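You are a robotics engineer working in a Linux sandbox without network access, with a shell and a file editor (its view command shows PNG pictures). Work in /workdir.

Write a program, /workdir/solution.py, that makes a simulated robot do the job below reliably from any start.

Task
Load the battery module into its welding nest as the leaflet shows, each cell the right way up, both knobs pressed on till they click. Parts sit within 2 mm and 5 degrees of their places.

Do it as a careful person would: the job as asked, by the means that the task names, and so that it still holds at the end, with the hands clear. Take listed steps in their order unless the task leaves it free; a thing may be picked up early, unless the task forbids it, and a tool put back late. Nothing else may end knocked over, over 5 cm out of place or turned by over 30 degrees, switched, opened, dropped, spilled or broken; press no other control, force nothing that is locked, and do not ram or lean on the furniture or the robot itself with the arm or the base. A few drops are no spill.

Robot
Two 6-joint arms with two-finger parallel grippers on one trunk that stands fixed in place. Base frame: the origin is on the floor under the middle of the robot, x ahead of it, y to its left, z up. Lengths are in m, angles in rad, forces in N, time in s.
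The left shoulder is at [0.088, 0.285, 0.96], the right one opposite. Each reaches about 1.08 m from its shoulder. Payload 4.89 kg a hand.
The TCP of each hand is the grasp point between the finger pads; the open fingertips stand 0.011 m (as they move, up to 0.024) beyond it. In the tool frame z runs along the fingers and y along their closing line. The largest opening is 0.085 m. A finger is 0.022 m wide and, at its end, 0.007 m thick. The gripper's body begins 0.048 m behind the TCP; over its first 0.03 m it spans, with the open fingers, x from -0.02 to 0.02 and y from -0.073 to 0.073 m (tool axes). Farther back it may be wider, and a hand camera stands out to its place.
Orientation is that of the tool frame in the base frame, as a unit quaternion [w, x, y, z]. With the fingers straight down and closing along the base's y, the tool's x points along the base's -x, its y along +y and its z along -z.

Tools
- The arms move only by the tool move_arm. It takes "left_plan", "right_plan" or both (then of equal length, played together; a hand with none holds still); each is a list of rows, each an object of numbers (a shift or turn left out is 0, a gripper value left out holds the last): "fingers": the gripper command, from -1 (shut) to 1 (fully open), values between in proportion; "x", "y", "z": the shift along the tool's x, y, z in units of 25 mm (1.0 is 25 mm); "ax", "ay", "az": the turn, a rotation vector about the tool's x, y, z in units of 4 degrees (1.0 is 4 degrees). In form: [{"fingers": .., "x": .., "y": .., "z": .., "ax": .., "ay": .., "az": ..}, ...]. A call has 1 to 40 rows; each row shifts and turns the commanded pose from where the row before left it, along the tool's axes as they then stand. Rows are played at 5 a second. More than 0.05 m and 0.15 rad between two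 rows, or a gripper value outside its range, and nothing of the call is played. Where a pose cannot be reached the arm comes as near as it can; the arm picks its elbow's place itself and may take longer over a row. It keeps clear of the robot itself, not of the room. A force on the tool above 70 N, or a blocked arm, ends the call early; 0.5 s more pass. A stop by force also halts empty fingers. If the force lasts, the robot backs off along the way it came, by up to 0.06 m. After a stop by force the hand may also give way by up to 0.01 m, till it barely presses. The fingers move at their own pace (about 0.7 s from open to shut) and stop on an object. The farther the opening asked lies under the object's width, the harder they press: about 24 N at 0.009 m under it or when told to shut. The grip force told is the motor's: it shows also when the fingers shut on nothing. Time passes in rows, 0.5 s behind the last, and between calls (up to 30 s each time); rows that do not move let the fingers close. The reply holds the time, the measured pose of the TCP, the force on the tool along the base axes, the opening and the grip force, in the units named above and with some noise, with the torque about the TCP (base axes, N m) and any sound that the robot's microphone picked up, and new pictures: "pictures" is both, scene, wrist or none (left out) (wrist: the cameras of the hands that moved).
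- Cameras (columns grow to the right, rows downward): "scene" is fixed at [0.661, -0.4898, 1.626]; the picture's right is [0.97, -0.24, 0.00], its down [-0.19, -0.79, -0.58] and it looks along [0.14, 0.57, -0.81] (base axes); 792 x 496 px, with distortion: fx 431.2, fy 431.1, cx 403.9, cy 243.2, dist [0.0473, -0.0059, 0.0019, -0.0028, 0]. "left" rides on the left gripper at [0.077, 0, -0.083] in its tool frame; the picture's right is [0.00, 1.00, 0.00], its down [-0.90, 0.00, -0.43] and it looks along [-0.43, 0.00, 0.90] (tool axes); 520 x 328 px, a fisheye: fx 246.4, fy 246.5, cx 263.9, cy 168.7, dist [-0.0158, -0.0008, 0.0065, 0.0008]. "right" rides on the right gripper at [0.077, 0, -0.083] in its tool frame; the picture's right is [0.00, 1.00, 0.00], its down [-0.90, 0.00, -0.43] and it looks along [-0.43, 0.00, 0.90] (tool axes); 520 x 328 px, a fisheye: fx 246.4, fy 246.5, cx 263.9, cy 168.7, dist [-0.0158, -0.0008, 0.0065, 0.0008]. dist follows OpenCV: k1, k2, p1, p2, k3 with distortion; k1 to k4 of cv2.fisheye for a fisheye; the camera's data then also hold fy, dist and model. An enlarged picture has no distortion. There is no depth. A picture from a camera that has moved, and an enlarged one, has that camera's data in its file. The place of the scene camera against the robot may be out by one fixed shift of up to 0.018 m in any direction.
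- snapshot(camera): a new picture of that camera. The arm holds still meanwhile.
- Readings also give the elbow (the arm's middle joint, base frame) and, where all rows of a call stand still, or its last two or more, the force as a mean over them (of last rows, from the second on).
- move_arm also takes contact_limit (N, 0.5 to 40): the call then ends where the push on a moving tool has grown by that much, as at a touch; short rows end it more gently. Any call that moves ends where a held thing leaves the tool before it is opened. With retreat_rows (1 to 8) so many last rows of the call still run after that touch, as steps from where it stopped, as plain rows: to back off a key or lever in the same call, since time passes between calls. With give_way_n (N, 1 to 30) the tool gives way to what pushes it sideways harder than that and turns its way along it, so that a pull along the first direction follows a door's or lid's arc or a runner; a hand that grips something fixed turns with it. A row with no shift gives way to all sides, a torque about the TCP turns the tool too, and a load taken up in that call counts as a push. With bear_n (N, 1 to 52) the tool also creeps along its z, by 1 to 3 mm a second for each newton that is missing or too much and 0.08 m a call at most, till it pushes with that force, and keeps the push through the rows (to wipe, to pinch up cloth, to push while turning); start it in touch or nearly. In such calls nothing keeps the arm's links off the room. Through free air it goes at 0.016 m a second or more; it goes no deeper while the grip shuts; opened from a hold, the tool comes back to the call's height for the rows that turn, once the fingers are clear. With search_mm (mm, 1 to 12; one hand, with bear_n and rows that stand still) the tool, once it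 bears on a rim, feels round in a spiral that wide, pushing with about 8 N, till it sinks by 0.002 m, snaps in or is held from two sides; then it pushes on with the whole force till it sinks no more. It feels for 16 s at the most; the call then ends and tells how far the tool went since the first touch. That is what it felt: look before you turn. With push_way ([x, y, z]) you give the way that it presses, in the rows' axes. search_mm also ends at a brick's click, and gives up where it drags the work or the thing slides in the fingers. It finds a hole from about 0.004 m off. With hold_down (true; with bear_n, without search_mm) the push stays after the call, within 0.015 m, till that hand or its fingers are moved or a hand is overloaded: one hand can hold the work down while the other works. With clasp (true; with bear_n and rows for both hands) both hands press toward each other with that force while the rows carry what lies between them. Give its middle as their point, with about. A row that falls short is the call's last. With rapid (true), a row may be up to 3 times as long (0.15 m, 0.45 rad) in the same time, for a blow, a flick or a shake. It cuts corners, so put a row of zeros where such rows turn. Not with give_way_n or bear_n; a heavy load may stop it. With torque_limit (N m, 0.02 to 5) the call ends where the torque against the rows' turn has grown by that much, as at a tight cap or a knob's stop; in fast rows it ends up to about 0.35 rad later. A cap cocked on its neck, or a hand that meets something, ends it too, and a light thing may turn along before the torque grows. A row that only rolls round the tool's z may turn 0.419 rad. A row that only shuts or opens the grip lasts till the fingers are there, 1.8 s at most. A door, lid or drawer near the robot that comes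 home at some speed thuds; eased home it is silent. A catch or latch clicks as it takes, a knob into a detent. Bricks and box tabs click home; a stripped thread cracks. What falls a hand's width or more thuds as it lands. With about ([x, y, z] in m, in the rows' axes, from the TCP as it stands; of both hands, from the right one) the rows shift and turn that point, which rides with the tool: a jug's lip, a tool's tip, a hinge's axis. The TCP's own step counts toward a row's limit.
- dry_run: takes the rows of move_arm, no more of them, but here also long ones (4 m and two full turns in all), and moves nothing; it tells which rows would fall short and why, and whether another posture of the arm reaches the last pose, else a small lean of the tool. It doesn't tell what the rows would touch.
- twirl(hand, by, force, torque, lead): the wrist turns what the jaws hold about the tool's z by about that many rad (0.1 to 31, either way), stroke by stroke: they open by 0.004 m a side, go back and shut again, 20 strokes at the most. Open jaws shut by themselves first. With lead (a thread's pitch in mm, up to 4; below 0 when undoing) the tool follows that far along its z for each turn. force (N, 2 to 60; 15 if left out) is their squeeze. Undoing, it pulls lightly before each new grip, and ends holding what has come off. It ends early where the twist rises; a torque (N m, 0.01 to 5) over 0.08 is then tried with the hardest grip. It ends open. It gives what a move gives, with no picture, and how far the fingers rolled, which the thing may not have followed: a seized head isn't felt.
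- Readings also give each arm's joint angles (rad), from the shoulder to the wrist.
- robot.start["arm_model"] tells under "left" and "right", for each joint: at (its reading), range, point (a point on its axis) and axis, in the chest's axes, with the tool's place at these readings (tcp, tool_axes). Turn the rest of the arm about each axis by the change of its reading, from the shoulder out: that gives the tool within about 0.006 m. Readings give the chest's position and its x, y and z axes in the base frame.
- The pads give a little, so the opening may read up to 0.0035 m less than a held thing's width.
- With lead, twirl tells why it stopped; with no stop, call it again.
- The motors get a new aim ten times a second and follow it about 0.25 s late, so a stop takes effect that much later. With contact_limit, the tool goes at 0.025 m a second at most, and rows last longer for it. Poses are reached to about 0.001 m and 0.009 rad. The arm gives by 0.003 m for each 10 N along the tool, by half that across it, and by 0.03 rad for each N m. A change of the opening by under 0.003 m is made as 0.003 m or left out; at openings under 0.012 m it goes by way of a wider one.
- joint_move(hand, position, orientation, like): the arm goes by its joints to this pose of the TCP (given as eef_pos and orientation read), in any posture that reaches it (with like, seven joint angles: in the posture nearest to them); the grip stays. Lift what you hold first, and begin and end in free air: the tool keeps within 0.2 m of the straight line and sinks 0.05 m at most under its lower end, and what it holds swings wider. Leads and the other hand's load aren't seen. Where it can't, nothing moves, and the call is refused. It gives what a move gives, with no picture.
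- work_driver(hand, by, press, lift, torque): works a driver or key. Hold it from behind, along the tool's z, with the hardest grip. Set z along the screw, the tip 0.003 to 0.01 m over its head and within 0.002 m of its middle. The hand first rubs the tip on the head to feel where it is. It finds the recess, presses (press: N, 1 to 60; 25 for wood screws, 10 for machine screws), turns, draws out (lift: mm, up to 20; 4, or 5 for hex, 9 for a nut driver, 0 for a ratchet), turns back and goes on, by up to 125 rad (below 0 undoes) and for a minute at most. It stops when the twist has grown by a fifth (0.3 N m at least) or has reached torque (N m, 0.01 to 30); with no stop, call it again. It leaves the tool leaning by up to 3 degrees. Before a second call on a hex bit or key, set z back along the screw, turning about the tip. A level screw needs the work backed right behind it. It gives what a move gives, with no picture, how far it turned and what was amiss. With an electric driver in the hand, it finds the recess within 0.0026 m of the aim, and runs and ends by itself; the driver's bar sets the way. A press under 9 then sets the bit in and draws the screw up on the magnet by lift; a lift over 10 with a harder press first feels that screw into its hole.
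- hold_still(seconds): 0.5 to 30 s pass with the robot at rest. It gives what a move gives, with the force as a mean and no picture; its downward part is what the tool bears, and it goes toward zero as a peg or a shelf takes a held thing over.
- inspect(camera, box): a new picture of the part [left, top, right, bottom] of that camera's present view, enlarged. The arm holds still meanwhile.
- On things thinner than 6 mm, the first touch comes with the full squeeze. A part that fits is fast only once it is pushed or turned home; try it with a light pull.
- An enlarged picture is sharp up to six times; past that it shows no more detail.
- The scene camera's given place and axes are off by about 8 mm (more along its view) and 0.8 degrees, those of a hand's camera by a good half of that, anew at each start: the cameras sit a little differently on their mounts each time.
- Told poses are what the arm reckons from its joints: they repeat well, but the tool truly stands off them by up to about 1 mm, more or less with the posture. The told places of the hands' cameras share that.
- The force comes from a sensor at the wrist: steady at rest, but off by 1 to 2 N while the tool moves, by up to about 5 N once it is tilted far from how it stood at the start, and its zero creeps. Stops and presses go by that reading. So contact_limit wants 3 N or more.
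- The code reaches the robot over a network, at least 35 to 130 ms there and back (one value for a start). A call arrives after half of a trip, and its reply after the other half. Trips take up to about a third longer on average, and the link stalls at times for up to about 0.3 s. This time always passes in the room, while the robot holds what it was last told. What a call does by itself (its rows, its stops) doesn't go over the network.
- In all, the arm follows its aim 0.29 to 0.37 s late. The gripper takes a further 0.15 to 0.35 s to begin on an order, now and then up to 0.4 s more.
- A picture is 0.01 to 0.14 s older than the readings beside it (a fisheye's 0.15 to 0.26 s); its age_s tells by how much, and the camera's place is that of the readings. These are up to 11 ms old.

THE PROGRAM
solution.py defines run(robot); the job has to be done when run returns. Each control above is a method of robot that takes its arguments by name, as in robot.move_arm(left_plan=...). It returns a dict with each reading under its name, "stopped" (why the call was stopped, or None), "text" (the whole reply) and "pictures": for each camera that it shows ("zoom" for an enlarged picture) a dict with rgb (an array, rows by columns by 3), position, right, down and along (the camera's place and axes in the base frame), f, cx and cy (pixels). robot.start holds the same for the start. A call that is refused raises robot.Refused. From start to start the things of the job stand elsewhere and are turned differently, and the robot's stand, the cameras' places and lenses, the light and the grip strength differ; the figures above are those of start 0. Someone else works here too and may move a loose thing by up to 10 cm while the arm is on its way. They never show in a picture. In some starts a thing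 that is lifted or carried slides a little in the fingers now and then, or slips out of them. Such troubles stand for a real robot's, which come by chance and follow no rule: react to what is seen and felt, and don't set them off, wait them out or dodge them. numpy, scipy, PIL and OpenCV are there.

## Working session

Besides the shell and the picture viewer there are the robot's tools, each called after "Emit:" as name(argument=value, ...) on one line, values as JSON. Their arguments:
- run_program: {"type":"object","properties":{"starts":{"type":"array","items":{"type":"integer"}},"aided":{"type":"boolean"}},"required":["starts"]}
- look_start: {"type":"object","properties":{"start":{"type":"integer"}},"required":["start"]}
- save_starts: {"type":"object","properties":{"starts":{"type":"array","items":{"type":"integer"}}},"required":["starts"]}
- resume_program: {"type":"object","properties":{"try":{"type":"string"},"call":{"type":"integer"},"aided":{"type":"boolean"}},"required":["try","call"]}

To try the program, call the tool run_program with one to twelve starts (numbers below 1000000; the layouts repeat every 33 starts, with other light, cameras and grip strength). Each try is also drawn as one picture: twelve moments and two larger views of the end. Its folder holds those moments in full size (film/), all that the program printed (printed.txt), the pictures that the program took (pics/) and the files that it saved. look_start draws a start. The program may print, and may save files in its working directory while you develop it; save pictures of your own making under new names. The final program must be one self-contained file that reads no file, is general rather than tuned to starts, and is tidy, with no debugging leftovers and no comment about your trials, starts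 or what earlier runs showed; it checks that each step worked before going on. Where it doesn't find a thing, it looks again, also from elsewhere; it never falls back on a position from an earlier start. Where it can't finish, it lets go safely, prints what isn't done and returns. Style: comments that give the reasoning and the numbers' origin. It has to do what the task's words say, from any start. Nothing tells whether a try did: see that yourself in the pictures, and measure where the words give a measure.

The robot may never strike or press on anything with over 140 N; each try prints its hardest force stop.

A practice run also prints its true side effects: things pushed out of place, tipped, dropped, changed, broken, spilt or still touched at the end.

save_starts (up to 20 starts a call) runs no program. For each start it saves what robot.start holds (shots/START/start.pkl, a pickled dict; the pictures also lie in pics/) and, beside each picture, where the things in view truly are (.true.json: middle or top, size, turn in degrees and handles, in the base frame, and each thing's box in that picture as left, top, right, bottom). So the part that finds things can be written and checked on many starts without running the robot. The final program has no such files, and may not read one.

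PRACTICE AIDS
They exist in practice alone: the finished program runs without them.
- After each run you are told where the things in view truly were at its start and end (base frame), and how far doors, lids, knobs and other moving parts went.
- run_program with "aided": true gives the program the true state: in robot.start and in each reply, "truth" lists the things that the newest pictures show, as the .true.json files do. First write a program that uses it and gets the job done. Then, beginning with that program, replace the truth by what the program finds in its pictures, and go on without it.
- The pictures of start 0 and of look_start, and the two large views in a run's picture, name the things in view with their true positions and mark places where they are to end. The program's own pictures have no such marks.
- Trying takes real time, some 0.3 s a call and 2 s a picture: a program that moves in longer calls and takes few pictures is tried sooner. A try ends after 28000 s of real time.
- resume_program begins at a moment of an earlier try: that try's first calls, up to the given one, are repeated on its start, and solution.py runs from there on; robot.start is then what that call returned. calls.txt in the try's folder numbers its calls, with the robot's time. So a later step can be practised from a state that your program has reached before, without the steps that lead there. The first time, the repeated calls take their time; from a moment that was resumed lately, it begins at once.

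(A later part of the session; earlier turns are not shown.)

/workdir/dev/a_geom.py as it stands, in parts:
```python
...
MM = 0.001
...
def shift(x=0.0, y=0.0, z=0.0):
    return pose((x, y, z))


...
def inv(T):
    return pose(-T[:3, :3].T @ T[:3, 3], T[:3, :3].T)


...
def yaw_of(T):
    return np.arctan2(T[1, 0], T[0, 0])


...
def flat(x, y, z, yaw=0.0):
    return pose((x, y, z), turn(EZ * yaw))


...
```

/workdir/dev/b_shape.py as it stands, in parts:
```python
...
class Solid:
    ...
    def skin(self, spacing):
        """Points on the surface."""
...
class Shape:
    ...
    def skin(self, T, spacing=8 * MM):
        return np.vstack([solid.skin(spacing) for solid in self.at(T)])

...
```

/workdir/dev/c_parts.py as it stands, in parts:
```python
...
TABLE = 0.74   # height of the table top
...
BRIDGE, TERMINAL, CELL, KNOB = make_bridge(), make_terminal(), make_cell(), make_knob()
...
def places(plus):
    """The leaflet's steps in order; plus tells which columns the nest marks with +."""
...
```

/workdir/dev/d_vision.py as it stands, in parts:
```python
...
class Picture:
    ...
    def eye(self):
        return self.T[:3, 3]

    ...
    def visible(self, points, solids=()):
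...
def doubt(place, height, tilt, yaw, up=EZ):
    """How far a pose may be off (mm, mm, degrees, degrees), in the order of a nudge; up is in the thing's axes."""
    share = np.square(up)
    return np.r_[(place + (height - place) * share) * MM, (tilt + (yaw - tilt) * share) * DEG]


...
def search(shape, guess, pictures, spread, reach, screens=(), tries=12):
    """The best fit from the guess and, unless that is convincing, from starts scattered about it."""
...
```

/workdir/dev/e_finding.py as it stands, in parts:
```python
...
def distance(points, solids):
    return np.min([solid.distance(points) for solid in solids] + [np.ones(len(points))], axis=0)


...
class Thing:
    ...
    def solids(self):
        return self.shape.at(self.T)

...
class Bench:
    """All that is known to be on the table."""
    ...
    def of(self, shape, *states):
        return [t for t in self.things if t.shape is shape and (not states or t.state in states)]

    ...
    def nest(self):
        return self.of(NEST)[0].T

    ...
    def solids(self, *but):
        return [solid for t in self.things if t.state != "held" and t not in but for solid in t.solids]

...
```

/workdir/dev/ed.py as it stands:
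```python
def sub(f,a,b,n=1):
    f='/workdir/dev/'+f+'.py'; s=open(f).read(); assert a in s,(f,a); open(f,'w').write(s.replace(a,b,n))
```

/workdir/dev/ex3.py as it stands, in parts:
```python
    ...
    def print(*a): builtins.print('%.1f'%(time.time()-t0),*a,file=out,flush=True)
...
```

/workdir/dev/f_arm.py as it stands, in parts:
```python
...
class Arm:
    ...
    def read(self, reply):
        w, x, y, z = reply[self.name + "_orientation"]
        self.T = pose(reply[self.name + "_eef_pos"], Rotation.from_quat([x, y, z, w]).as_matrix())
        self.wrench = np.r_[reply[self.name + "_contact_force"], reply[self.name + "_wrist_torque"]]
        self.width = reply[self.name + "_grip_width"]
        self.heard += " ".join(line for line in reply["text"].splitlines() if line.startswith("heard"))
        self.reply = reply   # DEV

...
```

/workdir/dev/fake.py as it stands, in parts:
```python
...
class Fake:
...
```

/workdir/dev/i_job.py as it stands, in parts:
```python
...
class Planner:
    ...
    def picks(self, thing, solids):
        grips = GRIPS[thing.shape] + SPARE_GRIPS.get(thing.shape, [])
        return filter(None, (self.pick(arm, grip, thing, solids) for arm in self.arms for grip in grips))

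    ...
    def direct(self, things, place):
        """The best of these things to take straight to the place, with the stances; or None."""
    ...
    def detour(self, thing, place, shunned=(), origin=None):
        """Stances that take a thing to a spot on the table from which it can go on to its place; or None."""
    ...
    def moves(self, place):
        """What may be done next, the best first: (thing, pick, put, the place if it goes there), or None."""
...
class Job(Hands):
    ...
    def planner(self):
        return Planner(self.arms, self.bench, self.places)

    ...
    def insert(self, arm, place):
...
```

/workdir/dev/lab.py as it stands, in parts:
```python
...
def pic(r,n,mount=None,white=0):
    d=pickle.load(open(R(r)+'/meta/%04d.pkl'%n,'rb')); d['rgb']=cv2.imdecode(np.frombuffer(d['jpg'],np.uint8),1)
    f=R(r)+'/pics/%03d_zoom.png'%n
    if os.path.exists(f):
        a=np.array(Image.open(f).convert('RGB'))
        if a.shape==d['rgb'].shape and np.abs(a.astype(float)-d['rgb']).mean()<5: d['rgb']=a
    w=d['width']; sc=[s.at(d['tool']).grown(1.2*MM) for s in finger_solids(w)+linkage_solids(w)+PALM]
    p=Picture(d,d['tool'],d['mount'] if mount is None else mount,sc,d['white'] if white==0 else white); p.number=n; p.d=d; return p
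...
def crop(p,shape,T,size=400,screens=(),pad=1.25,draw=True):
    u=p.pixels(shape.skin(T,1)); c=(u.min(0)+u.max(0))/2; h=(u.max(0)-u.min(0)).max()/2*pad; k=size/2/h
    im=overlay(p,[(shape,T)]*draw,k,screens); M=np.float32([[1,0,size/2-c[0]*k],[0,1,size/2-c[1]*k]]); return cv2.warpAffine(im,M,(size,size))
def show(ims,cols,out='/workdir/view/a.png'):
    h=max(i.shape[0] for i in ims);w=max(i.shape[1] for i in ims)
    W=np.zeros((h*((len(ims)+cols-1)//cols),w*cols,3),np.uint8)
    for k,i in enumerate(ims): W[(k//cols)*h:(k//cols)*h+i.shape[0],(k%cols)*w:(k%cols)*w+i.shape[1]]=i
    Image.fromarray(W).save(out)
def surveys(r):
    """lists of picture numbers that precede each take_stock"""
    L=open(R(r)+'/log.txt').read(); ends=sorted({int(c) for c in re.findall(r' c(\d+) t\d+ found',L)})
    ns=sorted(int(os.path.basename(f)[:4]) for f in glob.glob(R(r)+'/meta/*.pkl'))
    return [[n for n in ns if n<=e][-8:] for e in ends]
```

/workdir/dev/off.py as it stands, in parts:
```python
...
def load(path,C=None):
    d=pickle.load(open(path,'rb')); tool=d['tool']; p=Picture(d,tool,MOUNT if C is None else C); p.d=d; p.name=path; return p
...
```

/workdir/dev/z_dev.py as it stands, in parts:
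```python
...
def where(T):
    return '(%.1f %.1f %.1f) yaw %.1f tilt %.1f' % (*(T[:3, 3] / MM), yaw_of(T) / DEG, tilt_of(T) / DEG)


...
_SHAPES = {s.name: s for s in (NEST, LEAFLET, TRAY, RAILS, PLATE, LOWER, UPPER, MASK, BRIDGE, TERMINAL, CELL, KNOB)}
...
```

```bash
cd /workdir; export OPENBLAS_NUM_THREADS=1; grep "found" runs/019_start46/log.txt | cut -c1-120; cat > /tmp/q.py <<'E'
exec(open('/workdir/dev/lab.py').read())
for n,T,s,c in pickle.load(open('/workdir/dev/bench/46.pkl','rb'))[0]: print(n,where(T))
E
python3 /tmp/q.py
```

```text
  46 c28 t42 found nest (835.0 9.7 755.0) yaw -90.2 tilt 0.0 score 0.76 merit 0.72 sure inf
  51 c28 t42 found leaflet (1051.0 16.9 743.0) yaw -84.2 tilt 60.7 score 0.96 merit 0.94 sure inf
  57 c28 t42 found insulating plate (730.5 -277.6 750.7) yaw -92.9 tilt 0.8 score 0.99 merit 0.99 sure inf
  62 c28 t42 found upper cell frame (816.9 -242.8 748.2) yaw -93.5 tilt 0.3 score 0.89 merit 0.85 sure 0.21
  69 c28 t42 found lower cell frame (999.0 -311.9 745.4) yaw -51.3 tilt 11.4 score 0.94 merit 0.93 sure inf
  73 c28 t42 found welding mask (675.3 410.1 740.4) yaw -110.3 tilt 0.2 score 0.96 merit 0.96 sure inf
  73 c28 t42 found cell tray (853.7 284.0 740.0) yaw -90.1 tilt 0.0 score 0.81 merit 0.72
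  73 c28 t42 found rails (829.1 -259.8 740.0) yaw 0.1 tilt 0.0 score 0.90 merit 0.68
  80 c28 t42 found battery cell (1005.4 299.3 740.0) yaw -0.0 tilt 0.2 score 0.80 merit 0.80 sure inf
  80 c28 t42 found battery cell (953.6 107.8 740.0) yaw -0.0 tilt 0.3 score 0.79 merit 0.79 sure inf
  80 c28 t42 found battery cell (797.1 419.1 740.0) yaw 0.0 tilt 0.2 score 0.75 merit 0.75 sure inf
  80 c28 t42 found battery cell (881.5 285.8 740.0) yaw -0.0 tilt 0.0 score 0.88 merit 0.73 sure inf
  80 c28 t42 found battery cell (827.4 285.9 740.0) yaw 0.0 tilt 0.0 score 0.86 merit 0.72 sure inf
  80 c28 t42 found battery cell (882.2 336.4 740.0) yaw -0.0 tilt 0.1 score 0.86 merit 0.72 sure inf
  80 c28 t42 found battery cell (828.1 336.5 740.0) yaw 0.0 tilt 0.0 score 0.83 merit 0.69 sure inf
  80 c28 t42 found battery cell (827.7 233.0 740.0) yaw -0.0 tilt 0.0 score 0.82 merit 0.68 sure inf
  80 c28 t42 found battery cell (881.5 181.1 740.0) yaw -0.0 tilt 0.0 score 0.80 merit 0.66 sure inf
  80 c28 t42 found battery cell (739.5 162.2 740.0) yaw -0.0 tilt 0.2 score 0.56 merit 0.56 sure inf
  82 c28 t42 found bridge bus bar (735.0 83.8 739.9) yaw 170.3 tilt 0.0 score 0.95 merit 0.95 sure 0.18
  82 c28 t42 found bridge bus bar (627.5 -209.4 739.9) yaw 110.9 tilt 0.0 score 0.91 merit 0.90 sure 0.12
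  85 c28 t42 found terminal bus bar (665.4 -56.7 740.0) yaw -125.1 tilt 0.0 score 0.88 merit 0.81 sure 0.22
  87 c28 t42 found knob (737.2 -141.9 740.0) yaw -0.0 tilt 0.0 score 0.92 merit 0.92 sure inf
  87 c28 t42 found knob (724.1 -26.5 740.0) yaw -0.0 tilt 0.1 score 0.81 merit 0.81 sure inf
nest (835.0 9.7 755.0) yaw -90.2 tilt 0.0
leaflet (1051.0 16.9 743.1) yaw -84.2 tilt 60.7
insulating plate (730.5 -277.6 750.9) yaw -92.9 tilt 0.8
upper cell frame (817.3 -240.5 748.7) yaw -93.4 tilt 1.0
lower cell frame (998.9 -312.0 745.7) yaw -51.1 tilt 11.5
welding mask (675.2 410.1 740.0) yaw -110.3 tilt 0.0
cell tray (853.7 284.0 740.0) yaw -90.1 tilt 0.0
rails (829.1 -259.8 740.0) yaw 0.1 tilt 0.0
battery cell (953.4 107.9 740.0) yaw -0.0 tilt 0.2
battery cell (882.3 285.0 740.0) yaw -0.0 tilt 0.2
battery cell (1005.3 299.3 740.0) yaw -0.0 tilt 0.1
battery cell (827.3 285.8 740.0) yaw -0.0 tilt 0.0
battery cell (882.4 337.0 740.0) yaw -0.0 tilt 0.1
battery cell (827.6 233.2 740.0) yaw -0.0 tilt 0.0
battery cell (828.1 336.5 740.0) yaw -0.0 tilt 0.1
battery cell (881.5 181.1 740.0) yaw -0.0 tilt 0.0
battery cell (796.8 419.2 740.0) yaw 0.0 tilt 0.1
bridge bus bar (734.9 83.8 739.9) yaw 170.4 tilt 0.0
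bridge bus bar (627.4 -209.5 739.9) yaw 110.8 tilt 0.0
terminal bus bar (665.5 -56.6 740.0) yaw -125.1 tilt 0.0
knob (737.2 -141.9 740.0) yaw -0.0 tilt 0.0
knob (724.1 -26.5 740.0) yaw -0.0 tilt 0.1
```

```bash
cd /workdir; export OPENBLAS_NUM_THREADS=1; cat > /tmp/q.py <<'E'
exec(open('/workdir/dev/lab.py').read())
r='019_start46'
ps=[pic(r,n) for n in surveys(r)[0]]
ims=[]
for p in ps:
    T=shift(.7395,.1622,.74)
    if p.visible(CELL.skin(T,1)).all():
        f=search(CELL,T,[p],doubt(5,1,1,1),5.5*MM,(),4); print(p.number,where(f.T),f.score,f.count); ims.append(crop(p,CELL,f.T,330,pad=1.4))
show(ims,3)
E
python3 /tmp/q.py; grep -n "def make_cell" -A22 dev/c_parts.py; cat dev/b_shape.py | sed -n '/^class Shape/,$p'
```

```text
28 (739.6 162.3 740.0) yaw 0.0 tilt 0.0 0.4661016949152542 118
135:def make_cell():
136-    s = Shape("battery cell")   # z points to the red end
137-    s.solids = [drum(0, 0, 10.5, (0, 70))]
138-    s.turns = ANY_WAY
139-    s.rod(0, 0, 10.5, (1, 57), BLUE)
140-    s.rod(0, 0, 10.5, (61, 69), RED)
141-    s.edge(circle(0, 0, 10.5, 48), 69.4, RED, crease=False)
142-    s.edge(circle(0, 0, 4.55, 20), 70, RED, hole=True, paint=True)
143-    s.edge(circle(0, 0, 10.5, 48), 0.3, BLUE, face=-1, crease=False)
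144-    s.edge(circle(0, 0, 9, 32), 0, BLUE, face=-1, hole=True, paint=True)
145-    return s
146-
147-
148-def make_knob():
149-    s = Shape("knob")   # its bore opens downward
150-    s.solids = [drum(0, 0, 11, (0, 20)), drum(0, 0, 8.5, (20, 22.5))]
151-    s.turns = ANY_WAY
152-    s.rod(0, 0, 10.9, (1, 19), DARK)
153-    s.edge(circle(0, 0, 10.9, 48), 0.3, DARK, face=-1, crease=False)
154-    s.edge(circle(0, 0, 10.9, 48), 19.9, DARK, crease=False)
155-    return s
156-
157-
class Shape:
    """What is known of one kind of thing. All sizes are given in mm, in the thing's own axes."""

    def __init__(self, name):
        self.name, self.solids, self.rods = name, [], []
        self.edges = np.zeros((0, 16))
        self.turns = [np.eye(4)]   # the turns that change nothing about it
        self.pitch = 0.0   # of its row of holes, if it has one
        self.twin = None   # a turn that leaves the outline as it is, though not the faint edges within

    def edge(self, outline, z, colour, face=1, hole=False, paint=False, crease=True, faint=False):
        """An edge between an upright wall and the top (face 1) or bottom (face -1), or a painted line."""
        points, normals = outline
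        n = len(points)
        wall = np.c_[normals, np.zeros(n)] * (-1 if hole else 1)
        kind = 3 if faint else 2 if paint else int(crease)
        rows = np.c_[points * MM, np.full(n, z * MM), np.cross(EZ, wall), wall,
                     np.tile(np.r_[EZ * face, colour, kind], (n, 1))]
        self.edges = np.vstack([self.edges, rows])

    def slab(self, outline, z, colour, crease=True):
        self.edge(outline, z[1], colour, crease=crease)
        self.edge(outline, z[0], colour, face=-1, crease=crease)

    def rod(self, x, y, radius, z, colour):
        """The two flanks of an upright cylinder, which depend on where it is seen from."""
        self.rods.append((np.array([x, y]) * MM, radius * MM, np.array(z) * MM, colour))

    def include(self, other, height):
        """Takes in another shape that sits this much higher."""
        edges = other.edges.copy()
        edges[:, 2] += height
        self.edges = np.vstack([self.edges, edges])
        self.solids += other.at(shift(z=height))
        self.rods += [(middle, radius, z + height, colour) for middle, radius, z, colour in other.rods]

    def at(self, T):
        return [solid.at(T) for solid in self.solids]

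    def middle(self, T):
        return apply(T, self.solids[0].T[:3, 3])

    def skin(self, T, spacing=8 * MM):
        return np.vstack([solid.skin(spacing) for solid in self.at(T)])

    def seen_from(self, eye):
        """Points, tangents, outward normals and colours of the edges that face the eye."""
        point, tangent, wall, face, colour = (self.edges[:, i:i + 3] for i in range(0, 15, 3))
        kind = self.edges[:, 15]
        view = unit(eye - point)
        a, b = (wall * view).sum(axis=1), (face * view).sum(axis=1)
        outline = np.where(kind == 2, b > 0.1, (a > 0) != (b > 0)) & (kind != 3)
        crease = (kind == 1) & (a > 0.12) & (b > 0.12) | (kind == 3) & (b > 0.12)
        colour = np.where(outline[:, None], colour, 0)
        rows = [np.c_[point, tangent, wall, colour, crease][outline | crease]]
        for middle, radius, z, tint in self.rods:
            d = eye[:2] - middle
            if np.linalg.norm(d) < 1.3 * radius:
                continue
            heights = np.linspace(z[0], z[1], max(2, round((z[1] - z[0]) / (2.5 * MM))))
            for sign in (-1, 1):
                angle = np.arctan2(d[1], d[0]) + sign * np.arccos(radius / np.linalg.norm(d))
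                out = np.array([np.cos(angle), np.sin(angle), 0])
                rows.append([np.r_[middle + radius * out[:2], h, EZ, out, tint, 0] for h in heights])
        rows = np.vstack(rows)
        return rows[:, 0:3], rows[:, 3:6], rows[:, 6:9], rows[:, 9:12], rows[:, 12] > 0
```

View /workdir/view/a.png

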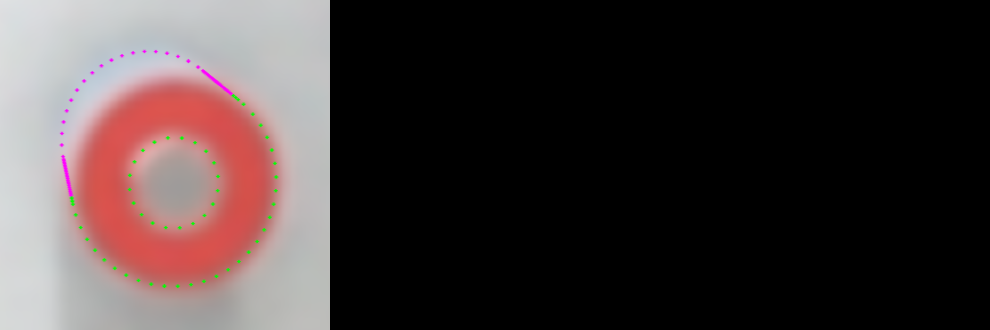

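```bash
cd /workdir; export OPENBLAS_NUM_THREADS=1; cat > /tmp/e.py <<'E'
import sys; sys.path.insert(0,'/workdir/dev')
from ed import sub
sub('b_shape','''            heights = np.linspace(z[0], z[1], max(2, round((z[1] - z[0]) / (2.5 * MM))))
''','''            shortened = np.linalg.norm(d) / np.linalg.norm(np.r_[d, eye[2] - z.mean()])
            heights = np.linspace(z[0], z[1], max(2, round((z[1] - z[0]) * shortened / (1.8 * MM))))
''')
sub('h_hands','''        for aside in (0, 0.09, -0.09)[:rounds]:
''','''        for aside in itertools.islice(self.asides, rounds):
''')
sub('h_hands','''        self.bench = Bench()
''','''        self.bench = Bench()
        self.asides = itertools.cycle((0, 0.06, -0.06))   # each look round is from other places than the last
''')
E
python3 /tmp/e.py; python3 dev/stock.py 019_start46
cat > dev/mc.py <<'E'
# offline Monte Carlo: a thing is moved by up to 10 cm at its turn; is there a way?
exec(open('/workdir/dev/lab.py').read())
note=lambda *a:None
def job_n(n):
    j=Job(Fake()); things,j.bench.front=pickle.load(open('/workdir/dev/bench/%d.pkl'%n,'rb'))
    j.bench.things=[Thing(_SHAPES[a],T,s) for a,T,s,c in things]; j.places=places([1,0,1,0,1])
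    for a in j.arms: a.T=a.home; a.nest=j.bench.nest
    return j
def mc(n,rng,k=3):
    j=job_n(n); res=[]
    for p in j.places:
        for _ in range(9):
            if p.thing: break
            m=next(filter(None,j.planner.moves(p)),None)
            if not m: print(n,'NO WAY',p.name); return res
            thing,a,b,pl=m; T0=thing.T
            for _ in range(k if thing.shape is not CELL else 1):
                for _ in range(50):
                    r,an=rng.uniform(.04,.1),rng.uniform(0,2*np.pi)
                    T=flat(T0[0,3]+r*np.cos(an),T0[1,3]+r*np.sin(an),TABLE,yaw_of(T0)+rng.uniform(-.5,.5)); pts=thing.shape.skin(T,.005)
                    if pts[:,0].min()>j.bench.front+.01 and distance(pts,j.bench.solids(thing)).min()>.012: break
                else: continue
                thing.T=T; t=time.time(); keep=[x.safe for x in j.bench.things]
                others=[x for x in j.bench.of(thing.shape,'loose') if x is not thing]
                last=[q for q in j.places if q.shape is thing.shape and not q.thing][0]
                ok=bool(j.planner.direct([thing],last) or j.planner.detour(thing,last))
                if not ok and any(j.planner.picks(thing,j.bench.solids(*j.bench.loose))): ok='neighbours'
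                res.append(ok)
                if ok is not True: print(n,ok,thing.shape.name,'at',p.name,where(T),'nest',where(inv(j.bench.nest)@T),'%.0fs'%(time.time()-t),flush=True)
                thing.T=T0
            if not pl: thing.T=b.T; continue
            thing.T=j.bench.nest@p.T; thing.state='placed'; p.thing=thing
    return res
if sys.argv[0].endswith('mc.py'):
    res=[]
    for n in map(int,sys.argv[1:]): res+=mc(n,np.random.default_rng(n))
    print(len(res),res.count(False),res.count('neighbours'))
E
(timeout 560 python3 dev/mc.py 20 33 38 40 42 45 > /tmp/fa.txt 2>&1 &); timeout 560 python3 dev/mc.py 3 37 39 41 44 46 > /tmp/fb.txt 2>&1; sleep 5; cat /tmp/fa.txt /tmp/fb.txt
```

```text
019_start46 worst 2.0 upper cell frame [] [] 12s
3 False bridge bus bar at middle bridge bus bar (954.9 -69.6 740.0) yaw 11.7 tilt 0.0 nest (-20.2 120.6 -14.8) yaw 101.2 tilt 0.0 0s
37 False bridge bus bar at middle bridge bus bar (938.2 -139.4 740.0) yaw 16.3 tilt 0.0 nest (49.0 103.4 -14.7) yaw 106.3 tilt 0.0 0s
37 False bridge bus bar at middle bridge bus bar (929.0 -18.7 740.0) yaw 42.1 tilt 0.0 nest (-71.6 94.4 -14.6) yaw 132.0 tilt 0.0 0s
37 False bridge bus bar at middle bridge bus bar (921.4 -49.8 740.0) yaw -1.1 tilt 0.0 nest (-40.6 86.7 -14.6) yaw 88.8 tilt 0.0 0s
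41 False lower cell frame at lower cell frame (1155.3 -313.7 740.0) yaw -79.7 tilt 0.0 nest (272.8 320.8 -15.1) yaw 10.4 tilt 0.0 3s
189 5 0
```

```bash
cd /workdir; cat /tmp/fa.txt; pkill -f mc.py; python3 dev/build.py; cat dev/build.py; cat dev/sumlog.py
```

```text
190 0 0
2206 lines
import sys, base64, re
names='a_geom b_shape c_parts d_vision e_finding f_arm g_plan h_hands i_job'.split()
args=dict(a.split('=') if '=' in a else (a,1) for a in sys.argv[1:])
s=''.join(open(f'/workdir/dev/{n}.py').read() for n in names)
if 'final' in args:
    s=''.join(l for l in s.splitlines(True) if not l.rstrip().endswith('# DEV'))
else:
    z=open('/workdir/dev/z_dev.py').read()
    if 'resume' in args: z=z.replace('RESUME = None','RESUME = %r'%base64.b64encode(open(args['resume'],'rb').read()).decode())
    if 'stop' in args: z=z.replace('STOP_AT = None','STOP_AT = '+args['stop'])
    s+=z
    if 'exp' in args: s+=open(args['exp']).read()
compile(s,'solution.py','exec')
open(args.get('out','/workdir/solution.py'),'w').write(s)
print(len(s.splitlines()),'lines')
# short digest of a run's log
import sys,glob,re
sc=lambda t:'%d'%round(100*float(re.search(r'score (\S+)',t).group(1)))
for a in sys.argv[1:]:
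  for d in sorted(glob.glob('/workdir/runs/'+a+'*')):
    print('==',d); L=open(d+'/log.txt').read().splitlines(); cur=None; out=[]
    for l in L:
        m=re.match(r'\s*(\d+) c(\d+) t(\d+) (.*)',l)
        if not m: continue
        t=m.group(4)
        if t.startswith('=== checkpoint'): out.append('\nc%s t%s %s:'%(m.group(2),m.group(3),t[15:].replace(' of the','').replace(' row','').replace(' bus bar','')[:16]))
        elif t.startswith('height'): out.append(' h'+t.split()[1])
        elif t.startswith('bar height'): out.append(' b%s/%s'%(t.split()[2],re.findall(r'[-\d.]+',t.split('[')[1])[2]))
        elif t.startswith('knob height'): out.append(' k'+t.split()[2]+('snap' if 'snap' in t else ''))
        elif t.startswith('set down'): out.append(' SETDOWN')
        elif t.startswith('fit side'): out.append(' side')
        elif t.startswith('fit load'): out.append(' L'+sc(t))
        elif t.startswith('fit sight'): out.append(' S'+sc(t))
        elif t.startswith('fit seated'): out.append(' seat%s(z%s)'%(sc(t),re.search(r'moved \[\S+ \S+ (\S+)',t).group(1)))
        elif t.startswith(('MISHAP','IMPASSE')): out.append(' **'+t+' c'+m.group(2)+'**')
    print(''.join(out))
```

Emit:
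run_program(starts=[57,52,39,59])

```text
start 57: the program ran to its end; ended at 912 s after 419 calls; force stops 0; side effects: none; picture: runs/021_start57/film.png
truly, at the start (base frame, m): insulating plate middle [0.735, -0.31, 0.752], turned -90.0 degrees; lower cell frame middle [0.903, -0.269, 0.779], turned -98.0 degrees; upper cell frame middle [0.639, -0.336, 0.748], turned 96.0 degrees; battery cell middle [0.828, 0.339, 0.775], turned -90.0 degrees; battery cell middle [1.008, 0.207, 0.775], turned 5.0 degrees; battery cell middle [0.828, 0.287, 0.775], turned -90.0 degrees; battery cell middle [0.882, 0.287, 0.775], turned -90.0 degrees; battery cell middle [0.828, 0.235, 0.775], turned -90.0 degrees; battery cell middle [0.882, 0.235, 0.775], turned -90.0 degrees; battery cell middle [0.828, 0.183, 0.775], turned -90.0 degrees; battery cell middle [0.882, 0.183, 0.775], turned -90.0 degrees; battery cell middle [0.806, 0.081, 0.775], turned -81.0 degrees; battery cell middle [0.882, 0.131, 0.775], turned -90.0 degrees; bridge bus bar middle [0.651, -0.029, 0.746], turned -84.0 degrees; bridge bus bar middle [0.93, -0.027, 0.746], turned -15.0 degrees; terminal bus bar middle [0.952, -0.177, 0.746], turned -170.0 degrees
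truly, at the end (base frame, m): insulating plate middle [0.835, -0.04, 0.757], turned 90.0 degrees; lower cell frame middle [0.835, -0.04, 0.788], turned -90.0 degrees; upper cell frame middle [0.835, -0.04, 0.825], turned -90.0 degrees; battery cell middle [0.848, 0.012, 0.794], turned -135.0 degrees; battery cell middle [0.822, -0.092, 0.794], turned -29.0 degrees; battery cell middle [0.848, -0.066, 0.794], turned -15.0 degrees; battery cell middle [0.848, -0.014, 0.794], turned -65.0 degrees; battery cell middle [0.822, -0.04, 0.794], turned -113.0 degrees; battery cell middle [0.822, -0.014, 0.794], turned -38.0 degrees; battery cell middle [0.822, -0.066, 0.794], turned -89.0 degrees; battery cell middle [0.822, 0.012, 0.794], turned -8.0 degrees; battery cell middle [0.848, -0.04, 0.794], turned 9.0 degrees; bridge bus bar middle [0.651, -0.029, 0.746], turned -84.0 degrees; bridge bus bar middle [0.715, 0.04, 0.746], turned -90.0 degrees; terminal bus bar middle [0.835, -0.092, 0.835], turned -90.0 degrees; welding mask middle [0.697, 0.296, 0.75], turned -110.0 degrees
Trying again: the bridge bus bar slipped out of the fingers
Trying again: the battery cell slipped out of the fingers
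Trying again: the terminal bus bar doesn't show in the fingers
Trying again: the terminal bus bar doesn't show in the fingers
Trying again: the terminal bus bar doesn't show in the fingers
Trying again: the terminal bus bar doesn't show in the fingers
Trying again: the terminal bus bar doesn't show in the fingers
Trying again: the terminal bus bar doesn't show in the fingers
Trying again: the terminal bus bar doesn't show in the fingers
Trying again: the terminal bus bar doesn't show in the fingers
Stopped: too many tries. Not done: terminal bus bar, left bridge bus bar, middle bridge bus bar, welding mask, left knob, right knob.

start 52: the program ran to its end; ended at 738 s after 321 calls; force stops 0; side effects: none; picture: runs/021_start52/film.png
truly, at the start (base frame, m): insulating plate middle [0.735, -0.31, 0.752], turned -90.0 degrees; lower cell frame middle [0.628, -0.286, 0.769], turned 81.0 degrees; upper cell frame middle [0.823, -0.344, 0.758], turned -100.0 degrees; battery cell middle [0.828, 0.339, 0.775], turned -90.0 degrees; battery cell middle [0.951, 0.32, 0.775], turned -25.0 degrees; battery cell middle [0.828, 0.287, 0.775], turned -90.0 degrees; battery cell middle [0.924, 0.271, 0.775], turned -34.0 degrees; battery cell middle [0.828, 0.235, 0.775], turned -90.0 degrees; battery cell middle [0.882, 0.235, 0.775], turned -90.0 degrees; battery cell middle [0.828, 0.183, 0.775], turned -90.0 degrees; battery cell middle [0.882, 0.183, 0.775], turned -90.0 degrees; battery cell middle [0.783, 0.116, 0.775], turned -125.0 degrees; battery cell middle [0.882, 0.131, 0.775], turned -90.0 degrees; bridge bus bar middle [0.746, -0.025, 0.746], turned 68.0 degrees; bridge bus bar middle [0.942, -0.196, 0.746], turned -31.0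 degrees; terminal bus bar middle [0.934, -0.071, 0.746], turned 127.0 degrees
truly, at the end (base frame, m): insulating plate middle [0.835, -0.04, 0.757], turned -90.0 degrees; lower cell frame middle [0.835, -0.04, 0.788], turned 90.0 degrees; upper cell frame middle [0.823, -0.344, 0.758], turned -100.0 degrees; battery cell middle [0.848, 0.012, 0.794], turned -135.0 degrees; battery cell middle [0.848, -0.014, 0.794], turned 175.0 degrees; battery cell middle [0.848, -0.066, 0.794], turned -14.0 degrees; battery cell middle [0.822, -0.014, 0.794], turned -146.0 degrees; battery cell middle [0.822, 0.012, 0.794], turned -45.0 degrees; battery cell middle [0.822, -0.04, 0.794], turned -115.0 degrees; battery cell middle [0.848, -0.092, 0.794], turned -60.0 degrees; battery cell middle [0.822, -0.066, 0.794], turned -36.0 degrees; battery cell middle [0.848, -0.04, 0.794], turned -95.0 degrees; battery cell middle [0.822, -0.092, 0.794], turned -116.0 degrees; bridge bus bar middle [0.746, -0.025, 0.746], turned 68.0 degrees; bridge bus bar middle [0.942, -0.196, 0.746], turned -31.0 degrees; terminal bus bar middle [0.714, -0.101, 0.746], turned -90.0 degrees
Trying again: the battery cell doesn't show in its place
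Stopped: no way was found to bring the battery cell to its place. Not done: cell 5 of the front row, upper cell frame, terminal bus bar, left bridge bus bar, middle bridge bus bar, welding mask, left knob, right knob.

start 39: the program ran to its end; ended at 1026 s after 493 calls; force stops 0; side effects: none; picture: runs/021_start39/film.png
truly, at the start (base frame, m): insulating plate middle [0.731, -0.428, 0.752], turned -92.0 degrees; lower cell frame middle [0.933, -0.325, 0.776], turned -98.0 degrees; upper cell frame middle [0.826, -0.41, 0.758], turned -90.0 degrees; battery cell middle [0.828, 0.239, 0.775], turned -90.0 degrees; battery cell middle [1.024, 0.262, 0.775], turned 57.0 degrees; battery cell middle [0.828, 0.187, 0.775], turned -90.0 degrees; battery cell middle [0.882, 0.187, 0.775], turned -90.0 degrees; battery cell middle [0.828, 0.135, 0.775], turned -90.0 degrees; battery cell middle [0.882, 0.135, 0.775], turned -90.0 degrees; battery cell middle [0.828, 0.083, 0.775], turned -90.0 degrees; battery cell middle [0.882, 0.083, 0.775], turned -90.0 degrees; battery cell middle [0.781, -0.016, 0.775], turned -112.0 degrees; battery cell middle [0.882, 0.031, 0.775], turned -90.0 degrees; bridge bus bar middle [0.735, -0.149, 0.746], turned 37.0 degrees; bridge bus bar middle [0.634, -0.088, 0.746], turned -67.0 degrees; terminal bus bar middle [1.017, 0.027, 0.746], turned 70.0 degrees
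truly, at the end (base frame, m): insulating plate middle [0.835, -0.14, 0.757], turned -90.0 degrees; lower cell frame middle [0.835, -0.14, 0.788], turned -90.0 degrees; upper cell frame middle [0.835, -0.14, 0.825], turned -90.0 degrees; battery cell middle [0.848, -0.114, 0.794], turned -46.0 degrees; battery cell middle [0.822, -0.192, 0.794], turned -38.0 degrees; battery cell middle [0.848, -0.166, 0.794], turned -45.0 degrees; battery cell middle [0.822, -0.114, 0.794], turned -80.0 degrees; battery cell middle [0.822, -0.088, 0.794], turned -96.0 degrees; battery cell middle [0.822, -0.166, 0.794], turned 44.0 degrees; battery cell middle [0.822, -0.14, 0.794], turned -81.0 degrees; battery cell middle [0.848, -0.088, 0.794], turned -112.0 degrees; bridge bus bar middle [0.834, -0.101, 0.835], turned 90.0 degrees; bridge bus bar middle [0.835, -0.153, 0.835], turned -89.0 degrees; welding mask middle [0.835, -0.14, 0.841], turned -90.0 degrees; lock knob middle [0.835, -0.06, 0.863], turned 53.0 degrees; lock knob middle [0.835, -0.22, 0.863], turned 9.0 degrees
Trying again: the battery cell slipped out of the fingers
The module is loaded and both knobs have clicked.

start 59: the program ran to its end; ended at 810 s after 377 calls; force stops 0; side effects: none; picture: runs/021_start59/film.png
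truly, at the start (base frame, m): insulating plate middle [0.735, -0.31, 0.752], turned -90.0 degrees; lower cell frame middle [1.106, -0.327, 0.769], turned -143.0 degrees; upper cell frame middle [0.891, -0.292, 0.758], turned -86.0 degrees; battery cell middle [0.828, 0.339, 0.775], turned -90.0 degrees; battery cell middle [0.992, 0.263, 0.775], turned -156.0 degrees; battery cell middle [0.828, 0.287, 0.775], turned -90.0 degrees; battery cell middle [0.882, 0.287, 0.775], turned -90.0 degrees; battery cell middle [0.828, 0.235, 0.775], turned -90.0 degrees; battery cell middle [0.882, 0.235, 0.775], turned -90.0 degrees; battery cell middle [0.828, 0.183, 0.775], turned -90.0 degrees; battery cell middle [0.882, 0.183, 0.775], turned -90.0 degrees; battery cell middle [0.775, 0.076, 0.775], turned -80.0 degrees; battery cell middle [0.882, 0.131, 0.775], turned -90.0 degrees; bridge bus bar middle [0.731, 0.015, 0.746], turned -104.0 degrees; bridge bus bar middle [0.645, -0.33, 0.746], turned -175.0 degrees; terminal bus bar middle [0.933, 0.081, 0.746], turned 3.0 degrees
truly, at the end (base frame, m): insulating plate middle [0.835, -0.04, 0.757], turned 90.0 degrees; lower cell frame middle [0.835, -0.04, 0.788], turned 90.0 degrees; upper cell frame middle [0.835, -0.04, 0.825], turned -90.0 degrees; battery cell middle [0.848, 0.012, 0.794], turned -135.0 degrees; battery cell middle [0.822, -0.066, 0.794], turned 64.0 degrees; battery cell middle [0.848, -0.066, 0.794], turned -15.0 degrees; battery cell middle [0.848, -0.014, 0.794], turned -60.0 degrees; battery cell middle [0.822, 0.012, 0.794], turned -45.0 degrees; battery cell middle [0.822, -0.014, 0.794], turned -7.0 degrees; battery cell middle [0.848, -0.092, 0.794], turned -60.0 degrees; battery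 cell middle [0.822, -0.04, 0.794], turned -113.0 degrees; battery cell middle [0.848, -0.04, 0.794], turned -95.0 degrees; battery cell middle [0.822, -0.092, 0.794], turned -116.0 degrees; bridge bus bar middle [0.731, 0.015, 0.746], turned -104.0 degrees; bridge bus bar middle [0.645, -0.33, 0.746], turned -175.0 degrees; terminal bus bar middle [0.835, -0.092, 0.835], turned -89.0 degrees
Trying again: the terminal bus bar doesn't show in the fingers
Trying again: the terminal bus bar doesn't show in the fingers
Trying again: the terminal bus bar doesn't show in the fingers
Trying again: the terminal bus bar doesn't show in the fingers
Trying again: the terminal bus bar doesn't show in the fingers
Trying again: the terminal bus bar doesn't show in the fingers
Trying again: the terminal bus bar doesn't show in the fingers
Trying again: the terminal bus bar doesn't show in the fingers
Stopped: too many tries. Not done: terminal bus bar, left bridge bus bar, middle bridge bus bar, welding mask, left knob, right knob.
```

```bash
cd /workdir; python3 dev/sumlog.py 021 | cut -c1-330
```

```text
== /workdir/runs/021_start39

c41 t71 insulating plate: S100 L100 L100 h1.8 seat91(z-0.6)
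c82 t146 lower cell frame: S77 L62 L65 h-0.0 seat91(z-0.2)
c106 t194 cell 1 back: S93 L100 L100 h0.3 seat95(z0.5)
c122 t226 cell 2 back: S97 L80 L83 h0.1 seat79(z0.9)
c146 t288 cell 3 back: S97 L50 L54 h1.2 seat97(z1.1)
c161 t320 cell 4 back: S97 L85 L85 h0.6 seat77(z0.6)
c186 t383 cell 5 back: S97 L99 L98 h0.9 seat97(z1.0)
c201 t416 cell 1 front: S97 L96 L94 h14.5 seat95(z0.2)
c220 t454 cell 2 front: S97 L93 L96 h14.0 seat77(z0.5)
c244 t514 cell 3 front: S97 L94 L96 h14.3 seat97(z1.0)
c259 t545 cell 4 front: S100 SETDOWN L100 S98
c271 t576 cell 4 front: S97 L95 L95 h13.6 seat73(z0.6)
c294 t629 cell 5 front: S98 **MISHAP the battery cell slipped out of the fingers c300**
c318 t670 cell 5 front: S88 SETDOWN L100 S89
c329 t711 cell 5 front: S97 SETDOWN L64 S92
c341 t746 cell 5 front: S98 L100 L96 h13.9 seat94(z1.4)
c357 t778 upper cell frame: S92 L90 L90 h-0.2 seat65(z-2.0)
c390 t835 terminal: S100 b1.0/-0.2 b1.0/-0.2 seat100(z0.2)
c404 t866 left bridge: S100 b1.1/-0.6 b1.1/-0.6 seat100(z-0.8)
c418 t890 middle bridge: S100 b1.4/-0.2 b1.4/-0.2 seat83(z7.8) seat99(z-0.9)
c434 t914 welding mask: S88 L91 L86 L93 h-0.5 seat96(z-0.1)
c455 t951 left knob: S95 L97 h7.2 L100 h1.8 k1.8 k0.6snap seat100(z0.9)
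c476 t990 right knob: S96 L100 h1.8 k1.7 k0.5snap seat100(z0.7)
== /workdir/runs/021_start52

c41 t86 insulating plate: S100 SETDOWN L100 S100
c52 t123 insulating plate: S100 L100 L100 h2.2 seat92(z0.2)
c79 t175 lower cell frame: S77 L62 L65 h0.1 seat86(z0.1)
c110 t235 cell 1 back: S97 L100 L100 h1.1 seat97(z1.2)
c126 t271 cell 2 back: S98 L84 L94 h-1.3 seat80(z0.8)
c149 t330 cell 3 back: S98 L88 L88 h1.0 seat95(z1.7)
c166 t364 cell 4 back: S97 L88 L91 h-0.8 seat81(z0.1)
c190 t424 cell 5 back: S97 L71 L91 h1.5 seat98(z0.4)
c207 t461 cell 1 front: S97 L100 L100 h0.5 seat97(z0.0)
c223 t499 cell 2 front: S90 L89 L95 h13.9 seat79(z0.6)
c246 t554 cell 3 front: S97 L88 L83 h14.3 seat94(z0.9)
c263 t592 cell 4 front: S97 L85 L98 h13.5 seat76(z0.4)
c286 t647 cell 5 front: S97 L62 L70 h13.8 **MISHAP the battery cell doesn't show in its place c301**
c319 t707 cell 5 front: **IMPASSE no way was found to bring the battery cell to its place c319**
== /workdir/runs/021_start57

c41 t74 insulating plate: S100
c43 t81 insulating plate: S100 **MISHAP the bridge bus bar slipped out of the fingers c48**
c65 t118 insulating plate: S100 SETDOWN L100 S100
c78 t180 insulating plate: S100 L100 L100 h1.7 seat90(z-0.2)
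c105 t243 lower cell frame: S77 L71 L70 h-0.1 seat90(z0.1)
c131 t293 cell 1 back: S97 L88 L98 h0.9 seat94(z1.1)
c147 t329 cell 2 back: S97 L85 L86 h-0.7 seat78(z0.0)
c170 t384 cell 3 back: S92 L93 L91 h0.8 seat97(z0.7)
c185 t418 cell 4 back: S95 L75 L91 h-0.7 seat78(z0.0)
c209 t477 cell 5 back: S97 **MISHAP the battery cell slipped out of the fingers c214**
c231 t511 cell 5 back: S97 L100 L100 h1.6 L100 h1.3 seat95(z1.1)
c254 t566 cell 1 front: S96 L98 L98 h13.8 seat94(z1.3)
c270 t599 cell 2 front: S94 L85 L95 h14.0 seat77(z0.1)
c293 t655 cell 3 front: S97 L86 L76 h14.6 seat93(z1.2)
c312 t695 cell 4 front: S97 L86 L91 h14.1 seat76(z0.3)
c335 t749 cell 5 front: S98 L90 L90 h14.8 seat97(z1.4)
c351 t782 upper cell frame: S93 L80 L74 h-0.1 seat75(z-1.7)
c375 t838 terminal: S100 b1.1/0. b1.1/0. seat100(z-0.3)
c389 t865 terminal: S66
c391 t869 terminal: S71 SETDOWN L0 **MISHAP the terminal bus bar doesn't show in the fingers c398** SETDOWN L0 **MISHAP the terminal bus bar doesn't show in the fingers c400** SETDOWN L0 **MISHAP the terminal bus bar doesn't show in the fingers c402** SETDOWN L0 **MISHAP the terminal bus bar doesn't show in the fingers c404** SE
== /workdir/runs/021_start59

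c41 t72 insulating plate: S100 L100 L100 h2.5 seat92(z-0.5)
c72 t141 lower cell frame: S92 SETDOWN L80 S92
c83 t171 lower cell frame: S75 L61 L64 h-0.1 seat86(z-0.4)
c118 t244 cell 1 back: S97 L99 L100 h0.7 seat97(z0.3)
c134 t278 cell 2 back: S97 L82 L97 h-1.2 seat79(z0.5)
c157 t333 cell 3 back: S98 L94 L88 h0.7 seat97(z0.9)
c172 t362 cell 4 back: S97 L89 L90 h-1.0 seat78(z0.9)
c196 t422 cell 5 back: S97 L88 L97 h1.2 seat98(z0.2)
c211 t455 cell 1 front: S97 L100 L100 h0.2 seat95(z0.1)
c227 t491 cell 2 front: S97 L94 L97 h14.2 seat77(z0.4)
c250 t546 cell 3 front: S97 L84 L84 h13.4 seat95(z0.5)
c266 t581 cell 4 front: S98 L91 L94 h14.2 seat75(z1.0)
c289 t635 cell 5 front: S97 L66 L69 h13.3 seat95(z0.4)
c305 t669 upper cell frame: S92 L79 L76 h-0.6 seat76(z-1.9)
c329 t718 terminal: S100 b2.3/0.3 b1.2/0.1 seat100(z-0.3)
c345 t757 terminal: S83
c348 t768 terminal: S83 SETDOWN L0 **MISHAP the terminal bus bar doesn't show in the fingers c355** SETDOWN L0 **MISHAP the terminal bus bar doesn't show in the fingers c357** SETDOWN L0 **MISHAP the terminal bus bar doesn't show in the fingers c359** SETDOWN L0 **MISHAP the terminal bus bar doesn't show in the fingers c361** SE
```

```bash
cd /workdir; sed -n '/c286 /,$p' runs/021_start52/log.txt | grep -v "^ *[0-9]* c[0-9]* t[0-9]*    " | cut -c1-200; grep -n "def make_terminal" -A18 dev/c_parts.py; for n in 57 59 39; do grep -h "which way" runs/021_start$n/log.txt | grep -v inf; done; cat dev/v.py
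```

```text
 519 c286 t647 fit seated battery cell score 0.76 merit 0.64 n 78 moved [-0.1 0.2 0.4 | -0.09 0.07 -0.00] err [0.6 0.6 1.5 | 1.04 1.02 1.50] (821.6 -65.2 828.7) yaw -89.9 tilt 179.9 pics [286]
 519 c286 t647 which way True inf
 519 c286 t647 === checkpoint cell 5 of the front row
 520 c286 t647 fetch battery cell (882.0 130.9 740.0) yaw -0.0 tilt 0.0 left G(6 0 82) pitch -20 heading 150 open 33 gap 0.0 cost 0.64+0.37
 525 c289 t656 fit sight battery cell score 0.97 merit 0.81 n 72 moved [0.1 -0.2 0.1 | -0.00 -0.01 -0.00] err [0.5 0.4 0.6 | 0.25 0.28 4.00] (882.0 130.7 740.1) yaw -0.0 tilt 0.0 pics [289]
 530 c292 t665 put cell 5 of the front row left G(6 0 83) pitch -20 heading 120 open 33 gap 14.0 cost 0.00+1.45
 534 c294 t667 fit load battery cell score 0.62 merit 0.56 n 97 moved [-0.1 0.2 1.1 | -0.03 0.55 0.00] err [0.8 0.3 0.9 | 0.39 1.08 0.60] (820.4 -93.0 879.4) yaw 119.7 tilt 0.8 pics [294]
 534 c294 t667 fit stack stack score 0.73 merit 0.22 n 63 moved [0.7 -0.0 0.0 | 0.00 -0.00 0.00] err [0.4 0.5 0.7 | 0.05 0.05 0.34] (834.7 -40.3 754.9) yaw -90.0 tilt 0.0 pics [294]
 540 c296 t672 fit load battery cell score 0.70 merit 0.55 n 76 moved [0.7 0.1 0.5 | 0.05 0.09 -0.00] err [0.9 0.3 1.1 | 0.42 1.19 0.60] (821.6 -90.8 788.4) yaw 119.8 tilt 0.3 pics [296]
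 540 c296 t672 fit stack stack score 0.96 merit 0.36 n 106 moved [1.0 0.1 0.2 | -0.01 -0.00 0.10] err [0.4 0.3 0.6 | 0.05 0.05 0.22] (834.9 -40.6 755.0) yaw -89.9 tilt 0.0 pics [296]
 548 c299 t678 height 13.8 gap 14.0 off [-0.2 0.2 0.1 | -0.15 0.35 -0.07]
 551 c301 t682 MISHAP the battery cell doesn't show in its place
 572 c319 t707 found upper cell frame (823.4 -342.9 750.4) yaw -99.6 tilt 0.4 score 0.98 merit 0.98 sure 0.13
 573 c319 t707 found welding mask (693.0 310.9 740.5) yaw -169.7 tilt 0.4 score 0.86 merit 0.86 sure inf
 575 c319 t707 found bridge bus bar (744.7 -25.3 740.0) yaw 67.8 tilt 0.0 score 1.00 merit 1.00 sure 0.20
 575 c319 t707 found bridge bus bar (941.4 -195.4 739.9) yaw 149.4 tilt 0.0 score 0.91 merit 0.91 sure 0.16
 576 c319 t707 found terminal bus bar (712.8 -101.0 740.0) yaw 90.1 tilt 0.0 score 1.00 merit 1.00 sure 0.00
 577 c319 t707 found knob (825.4 -182.8 740.0) yaw 0.0 tilt 0.0 score 0.82 merit 0.82 sure inf
 577 c319 t707 found knob (710.1 -152.8 740.0) yaw -0.0 tilt 0.1 score 0.76 merit 0.76 sure inf
 580 c319 t707 found battery cell (823.6 -89.9 740.0) yaw 0.0 tilt 0.2 score 0.63 merit 0.52 sure inf
 580 c319 t707 === checkpoint cell 5 of the front row
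 599 c319 t707 IMPASSE no way was found to bring the battery cell to its place
126:def make_terminal():
127-    s = Shape("terminal bus bar")
128-    s.solids = [block((-11, 11), (-24, 24), (0, 2)), block((9.2, 11.2), (-14, 14), (0, 13))]
129-    s.twin = spin(EZ, np.pi)
130-    s.slab(rectangle((-11.2, 11.2), (-24.2, 24.2), 1, 2), (0.1, 1.9), WARM, crease=False)
131-    s.edge(rectangle((9.3, 11.1), (-14, 14), 0.2, 2), 12.9, PLAIN, faint=True)
132-    return s
133-
134-
135-def make_cell():
136-    s = Shape("battery cell")   # z points to the red end
137-    s.solids = [drum(0, 0, 10.5, (0, 70))]
138-    s.turns = ANY_WAY
139-    s.rod(0, 0, 10.5, (1, 57), BLUE)
140-    s.rod(0, 0, 10.5, (61, 69), RED)
141-    s.edge(circle(0, 0, 10.5, 48), 69.4, RED, crease=False)
142-    s.edge(circle(0, 0, 4.55, 20), 70, RED, hole=True, paint=True)
143-    s.edge(circle(0, 0, 10.5, 48), 0.3, BLUE, face=-1, crease=False)
144-    s.edge(circle(0, 0, 9, 32), 0, BLUE, face=-1, hole=True, paint=True)
 688 c375 t838 which way True 0.26302552
 706 c389 t865 which way False 0.15551293
 583 c329 t718 which way True 0.284788
 610 c345 t757 which way False 0.14285715
 687 c390 t835 which way True 0.23239256
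 707 c404 t866 which way True 0.1313181
 726 c418 t890 which way True 0.028157938
 744 c434 t914 which way True 0.039274264
# montage of fit overlays: v.py RUN cols scale patterns...
import sys,glob
from PIL import Image
d=glob.glob('/workdir/runs/'+sys.argv[1]+'*')[0]; cols=int(sys.argv[2]); sc=float(sys.argv[3]); F=[]
for a in sys.argv[4:]:
    F+=sorted(glob.glob(d+'/fits/%04d_*'%int(a))) if a.isdigit() else glob.glob(d+'/pics/%03d_zoom.png'%int(a[1:])) if a[0]=='p' and a[1:].isdigit() else sorted(glob.glob(d+'/fits/*_%s.jpg'%a))
ims=[Image.open(f).convert('RGB') for f in F]; ims=[i.resize((int(i.width*sc),int(i.height*sc)),Image.LANCZOS) for i in ims]
w=max(i.width for i in ims);h=max(i.height for i in ims); W=Image.new('RGB',(w*cols,h*((len(ims)+cols-1)//cols)))
for k,i in enumerate(ims): W.paste(i,((k%cols)*w,(k//cols)*h))
W.save('/workdir/view/a.png')
```

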